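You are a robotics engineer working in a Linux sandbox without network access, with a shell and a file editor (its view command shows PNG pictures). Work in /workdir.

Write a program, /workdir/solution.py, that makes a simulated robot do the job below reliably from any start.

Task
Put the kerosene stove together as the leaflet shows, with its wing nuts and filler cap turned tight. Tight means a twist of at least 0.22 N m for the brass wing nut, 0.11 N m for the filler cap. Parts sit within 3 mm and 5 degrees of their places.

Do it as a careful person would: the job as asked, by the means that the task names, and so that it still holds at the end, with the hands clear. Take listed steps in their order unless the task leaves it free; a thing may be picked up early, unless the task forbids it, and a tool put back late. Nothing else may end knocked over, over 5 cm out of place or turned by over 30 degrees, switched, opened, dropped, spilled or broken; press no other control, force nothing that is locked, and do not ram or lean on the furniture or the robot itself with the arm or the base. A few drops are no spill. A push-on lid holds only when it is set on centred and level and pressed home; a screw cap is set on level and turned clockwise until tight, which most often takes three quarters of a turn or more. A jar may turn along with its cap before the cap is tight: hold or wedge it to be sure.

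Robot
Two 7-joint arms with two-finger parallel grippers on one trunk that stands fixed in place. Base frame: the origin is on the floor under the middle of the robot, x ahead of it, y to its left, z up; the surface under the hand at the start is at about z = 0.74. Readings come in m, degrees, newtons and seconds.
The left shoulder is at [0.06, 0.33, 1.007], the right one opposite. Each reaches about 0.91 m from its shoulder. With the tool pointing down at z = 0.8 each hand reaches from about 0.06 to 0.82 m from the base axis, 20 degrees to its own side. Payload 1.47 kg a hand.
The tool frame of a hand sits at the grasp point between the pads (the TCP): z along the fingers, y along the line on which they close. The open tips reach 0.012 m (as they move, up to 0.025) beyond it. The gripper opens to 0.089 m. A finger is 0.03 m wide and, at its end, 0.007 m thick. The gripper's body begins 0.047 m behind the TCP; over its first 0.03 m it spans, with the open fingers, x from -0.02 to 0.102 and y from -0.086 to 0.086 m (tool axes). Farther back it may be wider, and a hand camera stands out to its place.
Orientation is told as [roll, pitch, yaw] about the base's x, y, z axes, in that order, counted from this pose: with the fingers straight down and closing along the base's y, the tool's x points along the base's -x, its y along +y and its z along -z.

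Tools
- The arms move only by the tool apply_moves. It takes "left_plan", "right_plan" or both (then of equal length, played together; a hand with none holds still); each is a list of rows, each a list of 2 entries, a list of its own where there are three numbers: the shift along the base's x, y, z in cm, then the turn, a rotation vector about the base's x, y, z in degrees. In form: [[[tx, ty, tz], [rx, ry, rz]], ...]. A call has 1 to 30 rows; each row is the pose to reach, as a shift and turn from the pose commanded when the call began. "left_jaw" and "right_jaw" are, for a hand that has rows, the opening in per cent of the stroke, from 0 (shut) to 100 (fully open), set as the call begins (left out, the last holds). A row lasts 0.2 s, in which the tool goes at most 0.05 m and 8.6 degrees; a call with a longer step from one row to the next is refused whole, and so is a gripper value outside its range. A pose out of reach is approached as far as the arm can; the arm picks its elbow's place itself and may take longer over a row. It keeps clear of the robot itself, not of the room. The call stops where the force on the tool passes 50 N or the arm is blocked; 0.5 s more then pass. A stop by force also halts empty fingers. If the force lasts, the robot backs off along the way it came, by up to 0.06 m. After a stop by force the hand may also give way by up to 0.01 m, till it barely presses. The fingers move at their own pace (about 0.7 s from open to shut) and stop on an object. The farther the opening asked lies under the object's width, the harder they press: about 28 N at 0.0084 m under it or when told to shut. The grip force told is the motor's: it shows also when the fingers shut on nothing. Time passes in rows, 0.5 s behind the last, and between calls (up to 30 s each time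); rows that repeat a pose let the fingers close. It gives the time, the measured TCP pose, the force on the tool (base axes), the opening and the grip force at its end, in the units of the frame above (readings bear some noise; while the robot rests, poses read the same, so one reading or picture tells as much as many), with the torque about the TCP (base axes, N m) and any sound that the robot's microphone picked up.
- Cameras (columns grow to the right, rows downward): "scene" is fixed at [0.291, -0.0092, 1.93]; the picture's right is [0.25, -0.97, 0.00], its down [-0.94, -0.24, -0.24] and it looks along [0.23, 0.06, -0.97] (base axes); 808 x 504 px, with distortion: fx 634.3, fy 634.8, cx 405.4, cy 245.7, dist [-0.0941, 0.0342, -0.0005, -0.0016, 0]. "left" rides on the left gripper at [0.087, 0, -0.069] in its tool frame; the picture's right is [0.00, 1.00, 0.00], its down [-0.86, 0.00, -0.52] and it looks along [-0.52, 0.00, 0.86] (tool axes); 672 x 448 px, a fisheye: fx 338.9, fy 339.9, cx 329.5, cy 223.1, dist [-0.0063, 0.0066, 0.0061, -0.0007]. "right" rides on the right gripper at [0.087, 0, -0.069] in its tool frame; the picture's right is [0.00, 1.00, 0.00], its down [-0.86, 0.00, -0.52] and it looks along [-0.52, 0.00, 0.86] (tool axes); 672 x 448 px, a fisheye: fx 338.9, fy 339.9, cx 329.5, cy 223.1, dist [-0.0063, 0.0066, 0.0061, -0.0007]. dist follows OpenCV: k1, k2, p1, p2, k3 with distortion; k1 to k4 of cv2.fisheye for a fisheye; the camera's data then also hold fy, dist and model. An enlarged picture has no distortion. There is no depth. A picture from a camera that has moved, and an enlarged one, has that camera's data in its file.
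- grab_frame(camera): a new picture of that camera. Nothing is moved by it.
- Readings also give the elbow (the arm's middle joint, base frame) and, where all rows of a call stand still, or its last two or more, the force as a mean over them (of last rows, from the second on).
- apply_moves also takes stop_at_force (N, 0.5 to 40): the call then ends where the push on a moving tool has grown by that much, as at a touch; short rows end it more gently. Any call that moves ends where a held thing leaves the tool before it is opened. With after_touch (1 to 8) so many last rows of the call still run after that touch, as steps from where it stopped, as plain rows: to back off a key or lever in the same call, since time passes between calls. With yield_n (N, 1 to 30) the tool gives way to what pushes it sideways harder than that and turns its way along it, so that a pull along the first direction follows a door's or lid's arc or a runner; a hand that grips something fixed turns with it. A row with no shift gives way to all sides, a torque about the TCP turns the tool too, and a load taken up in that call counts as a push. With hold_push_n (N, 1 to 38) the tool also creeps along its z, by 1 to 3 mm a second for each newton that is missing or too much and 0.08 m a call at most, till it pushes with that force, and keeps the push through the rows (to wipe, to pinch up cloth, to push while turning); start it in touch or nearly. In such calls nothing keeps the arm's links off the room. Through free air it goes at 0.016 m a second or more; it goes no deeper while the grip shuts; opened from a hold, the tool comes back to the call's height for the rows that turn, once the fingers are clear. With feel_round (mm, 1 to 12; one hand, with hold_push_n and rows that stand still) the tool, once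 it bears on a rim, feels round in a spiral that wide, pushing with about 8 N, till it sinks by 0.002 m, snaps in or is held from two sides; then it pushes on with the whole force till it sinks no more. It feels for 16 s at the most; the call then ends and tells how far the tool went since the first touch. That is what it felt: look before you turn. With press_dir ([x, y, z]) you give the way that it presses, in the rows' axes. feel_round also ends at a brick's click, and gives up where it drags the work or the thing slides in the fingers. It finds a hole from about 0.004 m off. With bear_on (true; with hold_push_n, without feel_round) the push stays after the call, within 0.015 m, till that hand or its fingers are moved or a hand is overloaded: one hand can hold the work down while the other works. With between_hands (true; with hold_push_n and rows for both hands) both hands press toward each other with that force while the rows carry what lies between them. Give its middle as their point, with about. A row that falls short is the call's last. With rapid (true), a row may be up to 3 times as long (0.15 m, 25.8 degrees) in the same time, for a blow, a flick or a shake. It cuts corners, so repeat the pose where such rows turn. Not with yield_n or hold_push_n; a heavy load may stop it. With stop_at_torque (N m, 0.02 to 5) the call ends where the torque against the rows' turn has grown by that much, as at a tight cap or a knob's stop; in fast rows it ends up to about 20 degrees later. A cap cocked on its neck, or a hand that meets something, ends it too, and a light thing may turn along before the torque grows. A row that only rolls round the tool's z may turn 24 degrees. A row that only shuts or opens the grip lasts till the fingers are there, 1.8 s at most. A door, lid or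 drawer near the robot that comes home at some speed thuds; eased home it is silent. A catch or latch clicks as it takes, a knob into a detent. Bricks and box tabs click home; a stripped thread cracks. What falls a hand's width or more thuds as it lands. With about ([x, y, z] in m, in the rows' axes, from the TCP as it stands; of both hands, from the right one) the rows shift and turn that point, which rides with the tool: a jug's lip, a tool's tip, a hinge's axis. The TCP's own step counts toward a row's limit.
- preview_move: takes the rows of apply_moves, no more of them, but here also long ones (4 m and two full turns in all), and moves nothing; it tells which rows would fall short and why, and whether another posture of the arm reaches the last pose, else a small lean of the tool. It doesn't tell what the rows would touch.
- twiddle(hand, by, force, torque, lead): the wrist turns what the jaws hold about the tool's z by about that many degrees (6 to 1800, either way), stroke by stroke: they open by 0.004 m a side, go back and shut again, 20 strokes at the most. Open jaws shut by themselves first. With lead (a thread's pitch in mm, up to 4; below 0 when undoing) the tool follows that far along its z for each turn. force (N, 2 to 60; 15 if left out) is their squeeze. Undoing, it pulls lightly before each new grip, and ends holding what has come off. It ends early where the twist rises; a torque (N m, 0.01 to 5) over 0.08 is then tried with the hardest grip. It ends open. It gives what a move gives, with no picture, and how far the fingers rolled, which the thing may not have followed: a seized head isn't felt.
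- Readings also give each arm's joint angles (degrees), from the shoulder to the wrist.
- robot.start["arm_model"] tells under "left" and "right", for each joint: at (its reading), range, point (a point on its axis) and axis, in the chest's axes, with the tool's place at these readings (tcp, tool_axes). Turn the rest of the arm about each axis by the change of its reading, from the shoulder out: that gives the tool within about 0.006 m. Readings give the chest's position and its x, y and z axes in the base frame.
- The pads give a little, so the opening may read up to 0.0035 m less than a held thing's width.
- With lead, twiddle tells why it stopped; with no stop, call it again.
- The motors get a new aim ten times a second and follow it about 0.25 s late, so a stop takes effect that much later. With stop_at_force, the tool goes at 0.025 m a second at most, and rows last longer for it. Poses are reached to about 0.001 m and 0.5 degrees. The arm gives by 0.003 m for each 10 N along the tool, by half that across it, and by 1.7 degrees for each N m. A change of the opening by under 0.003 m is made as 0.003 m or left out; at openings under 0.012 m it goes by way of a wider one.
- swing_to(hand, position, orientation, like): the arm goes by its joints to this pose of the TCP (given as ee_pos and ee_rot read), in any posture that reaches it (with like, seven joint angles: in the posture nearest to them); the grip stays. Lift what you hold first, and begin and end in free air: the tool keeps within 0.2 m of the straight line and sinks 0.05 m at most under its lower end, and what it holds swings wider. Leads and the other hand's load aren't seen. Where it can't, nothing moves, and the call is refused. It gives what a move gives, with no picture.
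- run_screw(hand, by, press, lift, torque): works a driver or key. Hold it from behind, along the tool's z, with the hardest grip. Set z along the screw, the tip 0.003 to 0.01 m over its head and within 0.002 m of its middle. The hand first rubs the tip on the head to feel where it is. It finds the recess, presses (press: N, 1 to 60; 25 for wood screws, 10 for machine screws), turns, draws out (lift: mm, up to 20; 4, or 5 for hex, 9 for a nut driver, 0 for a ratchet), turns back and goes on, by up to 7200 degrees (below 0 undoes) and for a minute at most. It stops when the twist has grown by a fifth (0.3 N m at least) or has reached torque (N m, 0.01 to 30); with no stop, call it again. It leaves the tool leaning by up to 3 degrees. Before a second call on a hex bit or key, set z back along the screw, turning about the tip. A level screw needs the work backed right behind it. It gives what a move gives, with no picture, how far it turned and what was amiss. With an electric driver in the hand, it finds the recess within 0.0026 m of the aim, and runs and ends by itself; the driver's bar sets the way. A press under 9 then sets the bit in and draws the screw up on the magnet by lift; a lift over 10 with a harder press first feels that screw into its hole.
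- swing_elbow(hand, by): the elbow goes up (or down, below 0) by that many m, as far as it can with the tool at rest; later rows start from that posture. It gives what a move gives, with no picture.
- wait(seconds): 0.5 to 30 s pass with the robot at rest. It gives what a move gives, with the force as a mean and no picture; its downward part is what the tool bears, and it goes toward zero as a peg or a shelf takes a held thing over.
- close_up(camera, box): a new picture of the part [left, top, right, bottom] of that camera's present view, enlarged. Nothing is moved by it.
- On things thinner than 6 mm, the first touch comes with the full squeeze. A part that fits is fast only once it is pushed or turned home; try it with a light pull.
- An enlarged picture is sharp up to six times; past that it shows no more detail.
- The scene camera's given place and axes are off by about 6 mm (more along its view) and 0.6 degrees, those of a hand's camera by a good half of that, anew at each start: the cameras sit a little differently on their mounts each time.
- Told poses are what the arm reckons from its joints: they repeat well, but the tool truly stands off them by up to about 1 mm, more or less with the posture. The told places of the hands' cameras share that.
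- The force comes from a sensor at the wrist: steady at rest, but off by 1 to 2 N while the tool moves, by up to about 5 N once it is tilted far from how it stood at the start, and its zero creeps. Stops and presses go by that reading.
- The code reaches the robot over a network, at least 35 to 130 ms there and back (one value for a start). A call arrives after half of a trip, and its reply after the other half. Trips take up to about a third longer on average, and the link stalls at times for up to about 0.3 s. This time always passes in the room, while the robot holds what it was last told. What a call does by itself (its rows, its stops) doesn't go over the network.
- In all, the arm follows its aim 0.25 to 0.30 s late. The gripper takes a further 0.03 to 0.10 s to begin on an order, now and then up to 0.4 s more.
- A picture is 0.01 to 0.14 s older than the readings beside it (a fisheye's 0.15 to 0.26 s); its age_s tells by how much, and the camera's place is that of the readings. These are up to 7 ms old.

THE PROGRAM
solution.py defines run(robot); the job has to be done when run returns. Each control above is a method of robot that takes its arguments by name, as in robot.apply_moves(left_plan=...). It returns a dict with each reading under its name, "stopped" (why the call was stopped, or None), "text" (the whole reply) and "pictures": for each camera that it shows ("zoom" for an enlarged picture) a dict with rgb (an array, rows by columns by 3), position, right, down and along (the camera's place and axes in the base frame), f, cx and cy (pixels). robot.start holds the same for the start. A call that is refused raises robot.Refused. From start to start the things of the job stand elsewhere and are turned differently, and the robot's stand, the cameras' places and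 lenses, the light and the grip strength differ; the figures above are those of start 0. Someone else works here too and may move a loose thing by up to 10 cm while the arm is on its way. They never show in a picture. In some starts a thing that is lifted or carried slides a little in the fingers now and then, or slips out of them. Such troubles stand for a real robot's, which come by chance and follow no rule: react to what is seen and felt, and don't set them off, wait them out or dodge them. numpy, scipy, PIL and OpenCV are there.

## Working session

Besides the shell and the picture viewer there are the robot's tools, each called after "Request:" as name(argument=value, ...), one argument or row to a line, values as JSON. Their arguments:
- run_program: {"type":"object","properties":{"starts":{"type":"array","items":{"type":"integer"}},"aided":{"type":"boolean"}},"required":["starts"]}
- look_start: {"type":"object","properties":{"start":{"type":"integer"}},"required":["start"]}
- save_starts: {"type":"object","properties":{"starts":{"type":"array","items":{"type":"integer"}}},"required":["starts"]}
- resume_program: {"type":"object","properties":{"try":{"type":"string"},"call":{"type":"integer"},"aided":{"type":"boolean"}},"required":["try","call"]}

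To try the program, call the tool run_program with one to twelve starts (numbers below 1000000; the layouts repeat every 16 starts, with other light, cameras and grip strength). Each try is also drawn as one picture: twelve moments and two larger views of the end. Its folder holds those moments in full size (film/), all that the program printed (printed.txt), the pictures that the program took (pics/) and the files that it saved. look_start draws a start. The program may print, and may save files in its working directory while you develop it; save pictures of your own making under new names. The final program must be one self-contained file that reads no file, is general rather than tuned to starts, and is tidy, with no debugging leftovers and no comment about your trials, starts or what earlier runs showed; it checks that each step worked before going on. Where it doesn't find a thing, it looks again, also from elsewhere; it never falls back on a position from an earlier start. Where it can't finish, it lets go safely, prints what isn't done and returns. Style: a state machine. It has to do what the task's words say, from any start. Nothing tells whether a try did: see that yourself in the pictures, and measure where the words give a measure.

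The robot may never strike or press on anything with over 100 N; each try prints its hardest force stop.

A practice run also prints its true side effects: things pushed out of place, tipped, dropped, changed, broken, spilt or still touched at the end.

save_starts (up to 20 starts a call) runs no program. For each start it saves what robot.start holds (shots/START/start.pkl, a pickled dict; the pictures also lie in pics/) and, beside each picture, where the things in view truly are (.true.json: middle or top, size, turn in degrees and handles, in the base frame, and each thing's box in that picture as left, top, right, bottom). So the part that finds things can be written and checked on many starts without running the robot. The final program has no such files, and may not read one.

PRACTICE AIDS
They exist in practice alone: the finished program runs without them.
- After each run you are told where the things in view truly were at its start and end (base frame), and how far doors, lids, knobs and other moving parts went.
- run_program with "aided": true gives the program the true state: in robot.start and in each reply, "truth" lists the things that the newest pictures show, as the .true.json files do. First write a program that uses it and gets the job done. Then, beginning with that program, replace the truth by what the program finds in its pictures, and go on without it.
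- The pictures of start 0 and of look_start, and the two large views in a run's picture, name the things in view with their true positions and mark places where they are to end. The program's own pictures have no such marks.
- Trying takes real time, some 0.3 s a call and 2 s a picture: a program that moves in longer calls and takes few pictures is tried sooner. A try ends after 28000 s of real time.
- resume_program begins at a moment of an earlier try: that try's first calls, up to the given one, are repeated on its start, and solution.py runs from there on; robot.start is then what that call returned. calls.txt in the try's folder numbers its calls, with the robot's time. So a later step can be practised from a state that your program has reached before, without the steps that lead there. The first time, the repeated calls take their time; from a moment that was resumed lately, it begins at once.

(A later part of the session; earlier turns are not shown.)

```bash
cd /workdir && sed -n 1,260p src/g_task.py
```

```text
# ----------------------------------------------------------------------------------------------- the job

WORKSPACE = ((0.16, -0.62), (0.92, 0.74))
STATIONS = (((20, 0.42, 20), (15, 0.62, 35), (-25, 0.62, 35), (-45, 0.44, 20), (-10, 0.40, 15)),
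            ((24, 0.35, 5), (15, 0.53, 25), (-5, 0.68, 30), (-42, 0.62, 25), (-30, 0.34, 5)))
PARTS = {"tank": 1, "plate": 1, "pan ring": 1, "chimney": 1, "wide sleeve": 1, "narrow sleeve": 1, "spreader": 1,
         "rack": 1, "cap": 1, "dipstick": 1, "nut": 3, "wick": 6}
PECKS = [(0, 0)] + [polar(radius * MM, heading + side) for radius, headings in
                    ((1.7, (0, 60, 120)), (3, (30, 150, 90)), (4.5, (0,))) for heading in headings for side in (0, 180)]
PATIENCE = 8


class State(Enum):
    SURVEY = "survey"
    SEEK = "seek"
    PLAN = "plan"
    FETCH = "fetch"
    PICK = "pick"
    SLIDE = "slide"
    AIM = "aim"
    INSERT = "insert"
    RELEASE = "release"
    CHECK = "check"
    TIGHTEN = "tighten"
    RECOVER = "recover"
    FINISH = "finish"
    END = "end"


class Builder:
    """The state machine. Each state is a method that gives the next state or raises Trouble."""

    def __init__(self, robot):
        self.link = Link(robot)
        self.arms = [Arm(self.link, side) for side in ("left", "right")]
        self.bench = Bench(self.arms)
        self.planner = Planner(self.bench)
        self.seats = list(LEAFLET)
        self.surveyed = False
        self.placed = None
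        self.errand = None
        self.lost = None
        self.scans = 0
        self.setbacks = 0
        self.rounds = 0
        self.misses = 0

    def run(self):
        state = State.SURVEY
        while state is not State.END:
            try:
                state = getattr(self, state.value)()
            except Trouble as trouble:
                print(f"Setback: {trouble}.")
                self.setbacks += 1
                if state in (State.FETCH, State.PICK, State.AIM, State.INSERT):
                    self.planner.failures.append(self.errand)
                state = State.RECOVER if self.setbacks < PATIENCE + 3 else State.FINISH

    # Looking

    def survey(self):
        """Looks over the table with both hands, sets their cameras right on the tank and finds the parts."""
        for arm in self.arms[::-1]:
            arm.rise(max(0.0, 1.12 - arm.aim[2, 3]))
        for arm in sorted(self.arms, key=lambda arm: -arm.outward * arm.aim[1, 3]):
            arm.swing(arm.rest_pose)
        views = self.scan()
        found = search("tank", *LOOKS["tank"], sum(views.values(), []), [], WORKSPACE)
        if not found:
            raise Trouble("the tank isn't to be seen")
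        self.bench.things = [found[0][1]]
        for arm in self.arms[::-1]:
            self.calibrate(arm, views[arm])
        self.discover(sum(views.values(), []), WORKSPACE)
        self.bench.stake_out(footprint(*self.bench.things))
        self.surveyed = True
        return State.SEEK

    def scan(self):
        """Each hand's views of the whole table, from other places than the time before."""
        views, stations = {arm: [] for arm in self.arms}, STATIONS[self.scans % len(STATIONS)]
        self.scans += 1
        for arm in self.arms:
            for heading, radius, pitch in stations:
                self.bench.travel(arm, arm.round_shoulder(heading, radius, 1.10, pitch), STROKE)
                views[arm].append(arm.look())
            if arm.white is None:
                arm.white = table_colour(views[arm])
            for view in views[arm]:
                view.white = arm.white
        return views

    def calibrate(self, arm, views):
        """Finds how the hand's camera sits on its mount from views of the tank from several sides."""
        tank = self.bench.tank
        poses, leans = self.bench.viewpoints(arm, tank.middle, np.array([0.26, 0.32]) + 0.03 * (self.setbacks % 2))
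        poses = poses[(leans < 52) & (poses[:, 2, 3] > HEADROOM)]
        close = []
        if len(poses):
            turns = Rotation.from_matrix(poses[:, :3, :3])
            spins = arm.joints(poses)[0][:, 6]
            chosen = [int(np.argmin(spins))]
            for _ in range(3):
                chosen.append(int(np.argmax(np.min([(turns * turns[index].inv()).magnitude() for index in chosen], 0))))
            for index in sorted(set(chosen), key=lambda index: spins[index]):
                self.bench.travel(arm, poses[index])
                close.append(arm.look(tank.edges))
        pose, mount, match = fit_mount(tank, close + clearest(views, tank.middle + (0, 0, 0.01), []), [], arm.mount)
        if match.share < max(SEEN, CLEAR - 0.05 - 0.1 * self.setbacks):
            raise Trouble(f"the {arm.side} camera doesn't show the tank clearly")
        tank.pose, arm.mount = pose, mount
        for view in views:
            view.pose = view.told @ mount

    def missing(self, kind):
        return PARTS[kind] - len(self.bench.all(kind))

    def discover(self, views, window):
        """Adds the missing parts that the views show within the window; in doubt a close look decides."""
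        for kind in filter(self.missing, PARTS):
            for score, thing in self.candidates(kind, views, window):
                astray = outside(self.bench.outline, thing.position) > (0.15 if self.surveyed else 0.3)
                if self.missing(kind) and not astray and (score >= SURE and not self.surveyed or self.confirm(thing)):
                    self.bench.things.append(thing)

    def candidates(self, kind, views, window):
        """What may be missing parts of a kind, each with its score.

        At first the wicks are in the rack. Once the work is under way, a part may have fallen over, or on to another.
        """
        def best(*places):
            found = [entry for area, ledge in places for looks in LOOKS[kind][:None if self.surveyed else 1]
                     for entry in search(kind, looks, views, self.bench.things, area, self.missing(kind), ledge)]
            return sorted(found, key=lambda entry: -entry[0])[:self.missing(kind) + 3]

        if self.surveyed or kind != "wick":
            yield from best((window, None))
        if self.surveyed and self.missing(kind) and SHAPES[kind].reach < 0.05:
            yield from best(*((around(other.position, other.shape.radius), other.position[2] + LEDGES[other.kind] * MM)
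                              for other in self.bench.things if other.kind in LEDGES and other.standing))

    def confirm(self, thing):
        """Whether close looks show the thing about where it seems to be; notes how it lies there."""
        views = self.look_round(thing.middle, (0.2, 0.26, 0.34), thing.skin, 2)
        thing.pose = find_lie(thing, views, self.bench.things)[0]
        matches = [fit_at_rest(thing, [view], self.bench.things)[1] for view in views]
        poorest = min((match.share for match in matches if match.shown >= 15), default=0)
        enough = any(match.count > 0.3 * len(view.visible_edges(thing, [])) for match, view in zip(matches, views))
        return poorest >= PLAIN and enough and not overlaps(thing, self.bench.things)

    def take_stock(self, rack):
        """Looks at the rack from near by, and notes the wicks in it."""
        for wick in self.bench.contents(rack):
            self.bench.forget(wick)
        views = self.look_round(rack.position, points=np.vstack([rack.edges, rack.edges + (0, 0, 0.04)]))
        rack.pose = find_near(rack, views, self.bench.others(rack))[0]
        for wick in wicks_in(rack, views, self.bench.things)[:self.missing("wick")]:
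            self.bench.things.append(wick)
            self.bench.holders[wick] = rack
        self.discover(views, around(rack.position, 0.17))

    def seek(self):
        """Looks for missing parts: in the rack, round the place where one was lost, then over the whole table."""
        lost = self.lost
        for arm in self.outlooks(lost.top, (0.32, 0.4)) if lost is self.bench.tank else []:
            self.look_at_stove(arm.look())
        for rack in self.bench.all("rack") if self.missing("wick") else []:
            self.take_stock(rack)
        if lost and self.missing(lost.kind):
            place = lost.spot[:3, 3]
            self.discover(self.look_round(place), around(place, 0.2))
            if self.missing(lost.kind) and self.confirm(lost):
                self.bench.things.append(lost)
        if any(map(self.missing, PARTS)):
            views, outline = sum(self.scan().values(), []), self.bench.outline
            self.forget_the_absent(views)
            self.discover(views, (outline.min(0) - 0.15, outline.max(0) + 0.15))
        if lost and not self.missing(lost.kind):
            self.lost = None
        return State.PLAN

    def forget_the_absent(self, views):
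        for thing in self.bench.others(self.bench.tank, *self.bench.holders):
            others = self.bench.others(thing, *self.bench.contents(thing))
            match = fit_at_rest(thing, clearest(views, thing.top, others), others)[1]
            if match.share < SEEN / 2 and match.shown >= 20:
                self.bench.forget(thing)

    def look_round(self, point, distances=(0.32, 0.4), points=None, count=3):
        """Views of a place from different sides, enlarged to the points if any are given."""
        return [arm.look(points, 0.015) for arm in itertools.islice(self.outlooks(point, distances), count)]

    def outlooks(self, point, distances):
        """Takes the nearer hand to one pose after another that shows the point from above; gives the hand at each."""
        arm = min(self.arms, key=lambda arm: length(arm.shoulder - point))
        poses, leans = self.bench.viewpoints(arm, point, distances)
        blockers = [thing for thing in self.bench.things if thing.distance(point[None])[0] > MM]
        leans = leans + 30 * hidden(point, (poses @ CAMERA)[:, :3, 3], blockers)
        poses = poses[leans < max(35, leans.min(initial=90) + 10)]
        eyes, chosen = (poses @ CAMERA)[:, :3, 3], []
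        for _ in range(min(4, len(poses))):
            apart = np.min([length(eyes - eyes[index]) for index in chosen] or [-length(eyes - point)], 0)
            chosen.append(int(np.argmax(apart)))
            try:
                self.bench.travel(arm, poses[chosen[-1]], STROKE)
            except NoWay:
                continue
            yield arm

    def locate(self, thing, view):
        """Where the view shows a thing, which may have been moved with all that is on it; or None."""
        parts = self.bench.contents(thing)
        whole, others = thing.joined(parts), self.bench.others(thing, *parts)
        pose, match = fit(whole, [view], others, reaches=COARSE)
        if match.share < SEEN and thing.kind == "tank":
            pose, match = search_stove(whole, [thing, *parts], view, others)
        if match.share >= SEEN:
            return pose
        if match.shown < 20 or thing.kind == "tank":
            return None
        looks = min(LOOKS[thing.kind], key=lambda looks: abs(looks.slant - lean(thing.pose)))
        for score, found in search(thing.kind, looks, [view], others, around(thing.position, 0.13)):
            if score >= SURE:
                turn = bearing(found.pose[:3, 0]) - bearing(thing.pose[:3, 0])
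                return found.pose @ frame(yaw=wrap(turn, thing.shape.period or 360) - turn)
        return None

    def review(self, view, point):
        """Checks the things round the point against the view; tells whether one of them stands elsewhere."""
        moved = False
        for thing in self.bench.others(*self.bench.holders):
            near = length(thing.position[:2] - point[:2]) < 0.12 + thing.shape.radius
            pose = self.locate(thing, view) if near and view.inside(view.project(thing.middle)) else None
            if pose is not None and length(thing.at(pose).middle - thing.middle) > max(6 * MM, thing.shape.reach / 12):
                print(f"The {thing.kind} stands elsewhere now.")
                self.bench.put(thing, pose)
                moved = True
        return moved

    def lose(self, thing):
        """Notes that a thing has to be looked for; the tank is kept in mind for all that sits on it."""
        self.lost = thing
        if thing is not self.bench.tank:
            self.bench.forget(thing)

    # Moving parts

    def plan(self):
        self.rounds += 1
        if not self.seats or self.setbacks >= PATIENCE or self.rounds > 5 * PATIENCE:
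            return State.FINISH
        if not self.placed and not self.bench.loose(self.seats[0].kind):
            print(f"Looking again for the {self.seats[0].kind}.")
            self.setbacks += 1
            return State.SEEK
        first = self.planner.fetch_tank_near()
        if self.placed and not first:
```

Request:
run_program(
  starts=[124],
)

```text
start 124: the program ran to its end; ended at 1415 s after 742 calls; force stops 0; side effects: none; picture: runs/051_start124/film.png
truly, at the start (base frame, m): stove tank middle [0.545, 0.228, 0.845], turned -83.0 degrees; stove wick middle [0.373, 0.567, 0.778], turned -89.0 degrees; stove wick middle [0.374, 0.535, 0.778], turned -89.0 degrees; stove wick middle [0.374, 0.503, 0.778], turned -89.0 degrees; stove wick middle [0.374, 0.471, 0.778], turned -89.0 degrees; stove wick middle [0.375, 0.439, 0.778], turned -89.0 degrees; stove wick middle [0.375, 0.407, 0.778], turned -89.0 degrees; fuel dipstick middle [0.37, 0.65, 0.746], turned 61.0 degrees; narrow flame sleeve middle [0.487, -0.241, 0.774], turned -174.0 degrees; flame spreader middle [0.673, -0.234, 0.754], turned 25.0 degrees; wide flame sleeve middle [0.392, -0.136, 0.779], turned -112.0 degrees; stove chimney middle [0.386, 0.014, 0.782], turned -97.0 degrees; stove top plate middle [0.581, 0.501, 0.746], turned 93.0 degrees; pan ring middle [0.6, -0.036, 0.76], turned 102.0 degrees; brass wing nut middle [0.387, 0.212, 0.749], turned -109.0 degrees; brass wing nut middle [0.43, 0.556, 0.749], turned -87.0 degrees
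truly, at the end (base frame, m): stove tank middle [0.544, 0.228, 0.845], turned -83.0 degrees; stove wick middle [0.575, 0.215, 0.83], turned 159.0 degrees; stove wick middle [0.571, 0.248, 0.83], turned -144.0 degrees; stove wick middle [0.54, 0.261, 0.83], turned -83.0 degrees; stove wick middle [0.513, 0.241, 0.83], turned 156.0 degrees; fuel dipstick middle [0.601, 0.152, 0.825], turned 172.0 degrees; narrow flame sleeve middle [0.544, 0.227, 0.872], turned 118.0 degrees; flame spreader middle [0.544, 0.228, 0.912], turned 164.0 degrees; wide flame sleeve middle [0.543, 0.227, 0.877], turned 61.0 degrees; stove chimney middle [0.544, 0.228, 0.88], turned -15.0 degrees; stove top plate middle [0.544, 0.228, 0.936], turned 37.0 degrees; pan ring middle [0.543, 0.219, 0.946], turned -101.0 degrees; brass wing nut middle [0.639, 0.24, 0.942], turned -23.0 degrees; brass wing nut middle [0.486, 0.304, 0.942], turned -81.0 degrees; brass wing nut middle [0.507, 0.139, 0.942], turned 40.0 degrees; filler cap middle [0.452, 0.216, 0.811], turned 67.0 degrees
Done: wick.
Done: wick.
Done: wick.
Done: wick.
Done: wick.
Done: wick.
Done: dipstick.
Done: cap.
Done: narrow sleeve.
Setback: the spreader didn't come up with the hand.
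Done: spreader.
Done: wide sleeve.
Done: chimney.
Done: plate.
Done: nut.
Done: nut.
Done: nut.
Done: pan ring.
The stove is put together.
```

View /workdir/runs/051_start124/film.png

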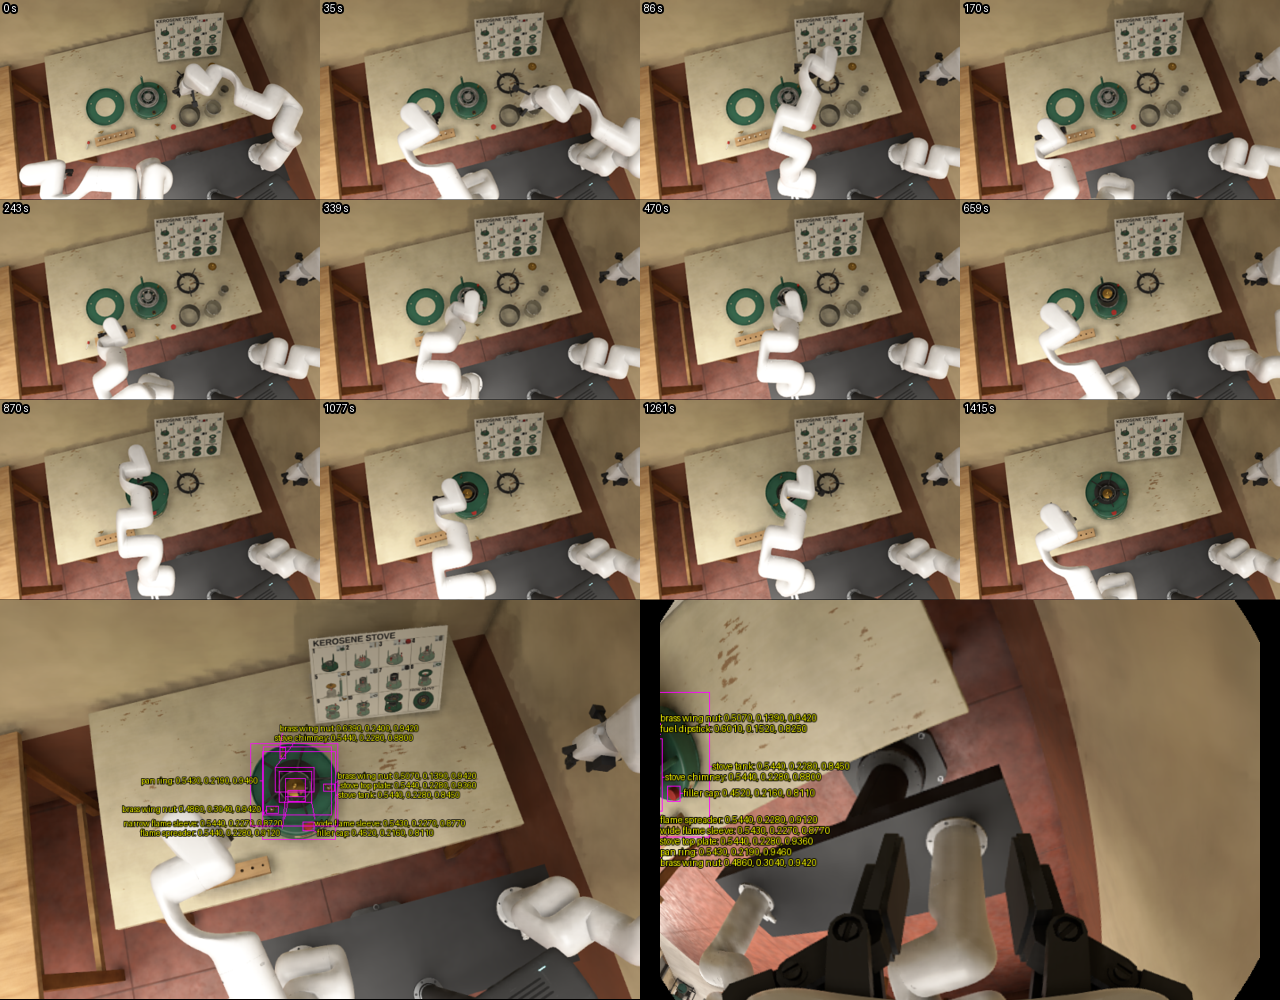

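```bash
cd /workdir && cat runs/051_start124/printed.txt; ls runs/051_start124; cp -r src bak/src_051; sed -n 260,640p src/g_task.py
```

```text
Done: wick.
Done: wick.
Done: wick.
Done: wick.
Done: wick.
Done: wick.
Done: dipstick.
Done: cap.
Done: narrow sleeve.
Setback: the spreader didn't come up with the hand.
Done: spreader.
Done: wide sleeve.
Done: chimney.
Done: plate.
Done: nut.
Done: nut.
Done: nut.
Done: pan ring.
The stove is put together.
calls.txt
film
film.png
pics
printed.txt
solution.py
        if self.placed and not first:
            return State.TIGHTEN
        self.errand = first or self.planner.next_errand(self.seats[0])
        if self.errand.seat is not ON_THE_TABLE:
            self.errand.goal = inverse(self.bench.tank.pose) @ self.errand.goal
        self.misses = 0
        return State.FETCH

    @property
    def target(self):
        """Where the errand's part is to go; a seat goes along with the tank."""
        return self.errand.goal if self.errand.seat is ON_THE_TABLE else self.bench.tank.pose @ self.errand.goal

    def fetch(self):
        """Takes the hand over the part and looks where it really is."""
        thing, arm, grip = self.errand.thing, self.errand.arm, self.errand.grip
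        self.bench.travel(arm, shifted(thing.pose @ grip.pose, z=grip.lift), grip.opening)
        if self.review(arm.look(), thing.position):
            return State.PLAN
        pose, match = find_near(thing, [arm.look(thing.skin)], self.bench.others(thing))
        if match.share < SEEN:
            self.lose(thing)
            raise Trouble(f"the {thing.kind} isn't where it was")
        shift, turn = step_between(thing.pose, pose)
        self.bench.put(thing, pose)
        return State.PICK if length(shift) < 6 * MM and length(turn) < 12 else State.PLAN

    def pick(self):
        thing, arm, grip = self.errand.thing, self.errand.arm, self.errand.grip
        goal = thing.pose @ grip.pose
        before = goal @ frame((0, 0, -grip.thrust))
        arm.line_up(shifted(before, z=grip.lift))
        arm.touch(before, shifted(goal, z=-grip.sink))
        if arm.aim[2, 3] > goal[2, 3] + 2.5 * MM:
            raise Trouble(f"the hand met something on its way down to the {thing.kind}")
        arm.set_jaws(0)
        if abs(arm.opening - grip.width) > min(LOOSE, grip.tolerance * (1 + self.setbacks)):
            raise Trouble(f"the fingers didn't close on the {thing.kind} as they should")
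        held = inverse(arm.pose) @ thing.pose
        held[1, 3] = inverse(grip.pose)[1, 3]
        arm.load = Load(thing, held, grip, held)
        if grip.draws:
            return State.SLIDE
        stopped = arm.follow([shifted(arm.aim, z=grip.lift * share) for share in (0.05, 0.15, 0.3, 0.5, 0.75, 1, 1)])
        if not arm.holding:
            arm.load = None
            self.lose(thing)
        if stopped or not arm.load:
            raise Trouble(f"the {thing.kind} didn't come up with the hand")
        self.bench.holders.pop(thing, None)
        return State.AIM

    def slide(self):
        """Draws a thing along the table, and looks how it has swung about the fingers."""
        thing, arm = self.errand.thing, self.errand.arm
        load, arm.load = arm.load, None
        stopped = arm.follow(drawn(arm.aim @ load.pose, self.target) @ inverse(load.pose), stop_at_force=25)
        self.bench.put(thing, shifted(self.target, *(arm.pose @ load.pose - self.target)[:2, 3]))
        pads = frame((arm.pose @ frame((0, 0, 11 * MM)))[:3, 3])
        arm.set_jaws(load.grip.opening)
        arm.rise(load.grip.lift)
        view, others = arm.look(), self.bench.others(thing, *self.bench.contents(thing))
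        pose, match = find_near(best_place(thing, [view], others, span(-45, 45, 0.5), about=pads), [view], others)
        pose = pose if match.share >= SEEN else self.locate(thing, view)
        if pose is not None:
            self.bench.put(thing, pose)
        if stopped:
            raise Trouble(f"the {thing.kind} wouldn't slide ({stopped})")
        return State.PLAN

    def aim(self):
        """Carries the part over its place, and looks how it sits in the fingers and where the tank stands."""
        thing, arm, seat = self.errand.thing, self.errand.arm, self.errand.seat
        clear = max(seat.hover, 236 - seat.level) if seat is not ON_THE_TABLE else seat.hover
        heights = np.linspace(clear, seat.hover, 8) * MM
        above = [shifted(self.target @ inverse(arm.load.pose), z=height) for height in heights]
        self.bench.travel(arm, next((pose for pose in above if arm.room(pose) > 2), above[-1]))
        thing.pose = arm.pose @ arm.load.pose
        if seat is not ON_THE_TABLE:
            if not self.look_at_stove(arm.look()):
                raise Trouble("the tank isn't where it was")
            self.bench.move(arm, shifted(self.target @ inverse(arm.load.pose), z=seat.hover * MM))
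        thing.pose = arm.pose @ arm.load.pose
        mouth = thing.at(shifted(self.target, z=seat.entry * MM))
        view = arm.look(np.vstack([thing.skin, mouth.skin]))
        if not (self.look_at_load(arm, view) or seat is ON_THE_TABLE) or not arm.holding:
            raise Trouble(f"the {thing.kind} isn't to be seen in the fingers")
        if seat is not ON_THE_TABLE:
            self.look_at_guide(seat, view)
        return State.INSERT

    def look_at_load(self, arm, view):
        """Notes how the part sits in the fingers; tells whether the view shows it there."""
        thing = arm.load.thing
        pads = arm.pose @ frame((0, 0, fingertip(arm.opening) - 6 * MM))
        pose, match = find_held(thing.at(arm.pose @ arm.load.taken), view, self.bench.others(thing), pads)
        if match.share >= SEEN:
            thing.pose, arm.load.pose = pose, inverse(arm.pose) @ pose
        return match.share >= SEEN

    def look_at_stove(self, view):
        """Notes where the tank stands; tells whether that is about where it stood. Small changes count only in part."""
        tank = self.bench.tank
        pose = self.locate(tank, view)
        if pose is None:
            return False
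        shift, turn = step_between(tank.pose, pose)
        weight = 0.35 if length(shift) < 4 * MM and length(turn) < 1.5 else 1
        self.bench.put(tank, shifted(tank.pose, *weight * shift) @ frame(yaw=weight * turn[2]))
        return length(shift) < 15 * MM and length(turn) < 8

    def look_at_guide(self, seat, view):
        """Notes more exactly where the stove stands, by that part of it which guides the next one."""
        tank, guide = self.bench.tank, self.bench.all(seat.guide)[0]
        pose, match = find_exactly(guide, view, self.bench.others(guide))
        if match.share >= PLAIN + 0.05:
            self.bench.put(tank, shifted(tank.pose, *pose[:2, 3] - guide.position[:2]))

    def insert(self):
        """Lowers the part by feel; where it lands on a rim, tries again a little to the side."""
        thing, arm, seat = self.errand.thing, self.errand.arm, self.errand.seat
        home, opening = self.target @ inverse(arm.load.pose), arm.opening
        if self.planner.effort(arm, shifted(home, z=seat.rest + 5 * MM)[None], opening, 0, [], 75)[0] == np.inf:
            raise Trouble(f"the {thing.kind} sits so askew that the hand can't set it right")
        for peck in PECKS @ frame(yaw=-arm.yaw)[:2, :2]:
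            if self.lower(arm, shifted(home, *peck), seat) or not arm.holding:
                return State.RELEASE
            arm.go(shifted(arm.aim, z=home[2, 3] + (seat.entry + 6) * MM - arm.aim[2, 3]))
            if abs(arm.opening - opening) > 1.5 * MM:
                raise Trouble(f"the {thing.kind} has shifted in the fingers")
        raise Trouble(f"the {thing.kind} doesn't go into its place")

    @staticmethod
    def lower(arm, home, seat):
        """Takes the hand straight down toward its pose at the seat; tells whether the part went into its guide.

        A nut that stops on the point of its post gets a second push. A wide part that catches with its far side
        only twists the wrist.
        """
        def height():
            return (arm.pose[2, 3] - home[2, 3]) / MM

        end = -3 if seat.drop is None else seat.drop
        arm.line_up(shifted(home, z=(seat.entry + 6) * MM))
        torque = arm.reading("wrist_torque")
        touched = (arm.touch(shifted(home, z=max(end + 1, seat.entry - 6) * MM), step=2 * MM)
                   or arm.touch(shifted(home, z=end * MM)))
        if touched and seat.thread and seat.inside < height() < seat.entry - 1:
            arm.touch(shifted(home, z=end * MM), step=2 * MM)
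        caught = seat.drop is not None and length(arm.reading("wrist_torque") - torque) > 0.28
        return not caught and (not touched or height() < seat.inside)

    def release(self):
        thing, arm, seat = self.errand.thing, self.errand.arm, self.errand.seat
        load, arm.load, thing.pose = arm.load, None, self.target
        arm.set_jaws(load.grip.release)
        arm.rise(min(0.06, seat.hover * MM - seat.rest))
        if seat is not ON_THE_TABLE:
            return State.CHECK
        if abs(lean(thing.pose) - lie_of(thing).slant) < 3:
            return State.PLAN
        self.lose(thing)
        return State.SEEK

    def check(self):
        """Looks whether the part sits in its place, from other sides too if the first view leaves a doubt."""
        thing, seat = self.errand.thing, self.errand.seat
        seated = self.looks_seated(self.errand.arm)
        for arm in [] if seated else self.outlooks(thing.top, (0.22, 0.28, 0.34)):
            self.look_at_stove(arm.look())
            seated = self.looks_seated(arm)
            if seated:
                break
        if not seated:
            self.lose(thing)
            raise Trouble(f"the {thing.kind} doesn't sit in its place")
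        self.bench.holders[thing] = self.bench.tank
        if seat.thread:
            self.placed = thing
        else:
            self.tick_off()
        return State.PLAN

    def looks_seated(self, arm):
        thing, seat = self.errand.thing, self.errand.seat
        slack = seat.thread.slack * MM if seat.thread else 0
        view = arm.look(thing.at(shifted(self.target, z=slack)).skin)
        self.look_at_guide(seat, view)
        thing.pose = shifted(self.target, z=slack)
        spread = (0.7 * MM, 0.7 * MM, 3 * MM, 1.5, 1.5, 5)
        pose, match = fit(thing, [view], self.bench.others(thing), spread, reaches=COARSE)
        shift = thing.at(pose).middle - thing.middle
        return (match.share >= PLAIN and match.count >= 12 and length(shift[:2]) < 3 * MM and lean(pose) < 5
                and abs(shift[2]) < (8 if seat.thread else 3) * MM)

    def tick_off(self):
        print(f"Done: {self.seats.pop(0).kind}.")
        self.placed, self.setbacks, self.rounds = None, 0, 0

    # Screwing

    def tighten(self):
        """Screws the cap or a nut down stroke by stroke until the wrist feels that it is tight."""
        thing, seat = self.placed, self.seats[0]
        thread, home = seat.thread, TABLE + seat.level * MM
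        tips = thread.tips * MM + fingertip(8 * MM if thread.winged else 2 * thing.shape.radius)

        def tool(yaw, rise=0.0):
            return tool_pose(thing.position + (0, 0, tips + rise), yaw=yaw)

        def first_yaw():
            return high - (high - bearing(thing.pose[:3, 0])) % 180 if thread.winged else high

        arm, high, low = self.planner.turning_room(thing, tool(0, 2 * MM)[:3, 3], thread)
        sightings = []
        for yaw in (max(low, high - 180), high):
            self.bench.travel(arm, tool(yaw, 0.025), thread.wide * MM)
            sightings.append(self.look_at_screw(arm, thing, seat))
        thing.pose = frame((*np.mean(sightings, 0)[:2, 3], thing.position[2]), yaw=bearing(sightings[-1][:3, 0]))
        clearing = 2.5 * MM if thread.winged else 0
        self.bench.move(arm, tool(first_yaw(), 0.025))
        if arm.touch(tool(first_yaw(), clearing)):
            raise Trouble(f"the hand met something on its way down to the {thing.kind}")
        left, highest = 360 * (thing.position[2] - home) / (thread.pitch * MM), home + (thread.slack + 2) * MM
        zero = arm.reading("wrist_torque")[2]
        for stroke in itertools.count():
            start = first_yaw()
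            arm.set_jaws(thread.shut * MM)
            if thread.winged and (stroke % 4 == 0 or left < 360):
                arm.touch(tool(start, -6 * MM))
                highest = np.clip(arm.pose[2, 3] - tips + 0.7 * MM, home - MM, highest)
                thing.pose = shifted(thing.pose, z=highest - thing.position[2])
            tight, angle = self.screw_in(arm, tool(start, 0 if thread.winged else -0.5 * MM), min(start - low, 190),
                                         left - 360, zero, thread.torque)
            arm.set_jaws(thread.wide * MM)
            sunk = min(thread.pitch * MM * angle / 360, max(0.0, thing.position[2] - home))
            thing.pose = frame(thing.position - (0, 0, sunk), yaw=start - angle + 9)
            left -= max(angle, 30)
            if tight or left < -1080:
                break
            if arm.roll(tool(start - angle, clearing), start - angle - first_yaw(), 22):
                raise Trouble(f"the hand was stopped while turning back over the {thing.kind}")
        arm.rise(0.04)
        if not tight:
            raise Trouble(f"the {thing.kind} turns without getting tight")
        if thing.position[2] > home + 3 * MM:
            raise Trouble(f"the {thing.kind} jams before it is down")
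        self.tick_off()
        return State.PLAN

    def look_at_screw(self, arm, thing, seat):
        """Where one view shows the cap or nut; the camera's errors cancel in two views from opposite sides."""
        if self.setbacks:
            self.look_at_stove(arm.look())
        view = arm.look(thing.skin, 0.02)
        self.look_at_guide(seat, view)
        poses = thing.pose @ frame(yaw=np.arange(0, thing.shape.period or 1, 15))
        spread = (1.5 * MM, 1.5 * MM, (0.5 + 2 * bool(self.setbacks)) * MM, 0.5, 0.5, 10)
        pose, match = best_fit(thing, poses, [view], self.bench.others(thing), spread)
        return pose if match.share >= SEEN else thing.pose

    @staticmethod
    def screw_in(arm, start, limit, free, zero, torque):
        """Turns clockwise up to the limit: fast through the free angle, then slowly, and in steps once the twist grows.

        Gives whether the twist got to the torque or stayed near it for long, and the angle turned.
        """
        angle, wary, firm = 0.0, 0, 0
        while angle < limit - 1:
            if wary:
                step, pace, options = 1.6, 2, {}
            elif angle < free - 10:
                step, pace, options = min(limit, free) - angle, 22, {"stop_at_torque": 0.15}
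            else:
                step, pace, options = min(limit - angle, 26), 2, {"stop_at_torque": 0.12}
            stopped = arm.roll(start @ frame(yaw=angle), step, pace, **options)
            if length(arm.reading("ft_force")) > 25:
                raise Trouble("the hand is blocked while turning")
            angle += max(1, wrap(tool_angles(start)[2] - angle - step / 2 - arm.yaw) + step / 2) if stopped else step
            felt = arm.reading("wrist_torque")[2] - zero
            firm += felt > 0.7 * torque
            if felt >= torque or firm > 16:
                return True, angle
            wary = 6 if felt > 0.08 or (stopped and options) else max(0, wary - 1)
        return False, angle

    # Getting out of trouble

    def recover(self):
        """Takes the hands away from the work, and tries the errand again or puts the part down."""
        for arm in self.arms:
            if arm.load and not arm.holding:
                thing = arm.load.thing
                thing.pose = arm.pose @ arm.load.pose
                if self.errand.seat is not ON_THE_TABLE and length(thing.position[:2] - self.target[:2, 3]) < 5 * MM:
                    return State.RELEASE
                thing.pose, arm.load = thing.spot @ laid_down(thing), None
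                self.lose(thing)
            if not arm.load and not arm.is_at(arm.rest_pose):
                arm.set_jaws(min(STROKE, arm.opening + 10 * MM))
            if arm.aim[2, 3] < HEADROOM + 0.1:
                arm.rise(0.06)
        if not self.surveyed:
            return State.SURVEY
        arm = next((arm for arm in self.arms if arm.load), None)
        if not arm:
            return State.SEEK if self.lost else State.PLAN
        self.misses += 1
        if self.setbacks >= PATIENCE or self.misses >= 2:
            self.errand = self.planner.set_down(arm) or self.errand
        return State.AIM

    def finish(self):
        """Puts down whatever is still held, takes the hands clear and tells what isn't done."""
        for step in (self.take_aside, self.let_go, self.bench.park):
            for arm in self.arms:
                try:
                    step(arm)
                except Trouble as trouble:
                    print(f"Setback: {trouble}.")
        left = ", ".join(seat.kind for seat in self.seats)
        print(f"Not done: {left}." if left else "The stove is put together.")
        return State.END

    def take_aside(self, arm):
        errand = arm.load and self.planner.set_down(arm)
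        if errand:
            self.bench.travel(arm, shifted(errand.goal @ inverse(arm.load.pose), z=errand.grip.lift))

    @staticmethod
    def let_go(arm):
        load, arm.load = arm.load, None
        if load:
            arm.touch(shifted(arm.aim, z=TABLE - arm.aim[2, 3]))
            arm.set_jaws(load.grip.release)
            arm.rise(load.grip.lift)


def run(robot):
    Builder(robot).run()
```

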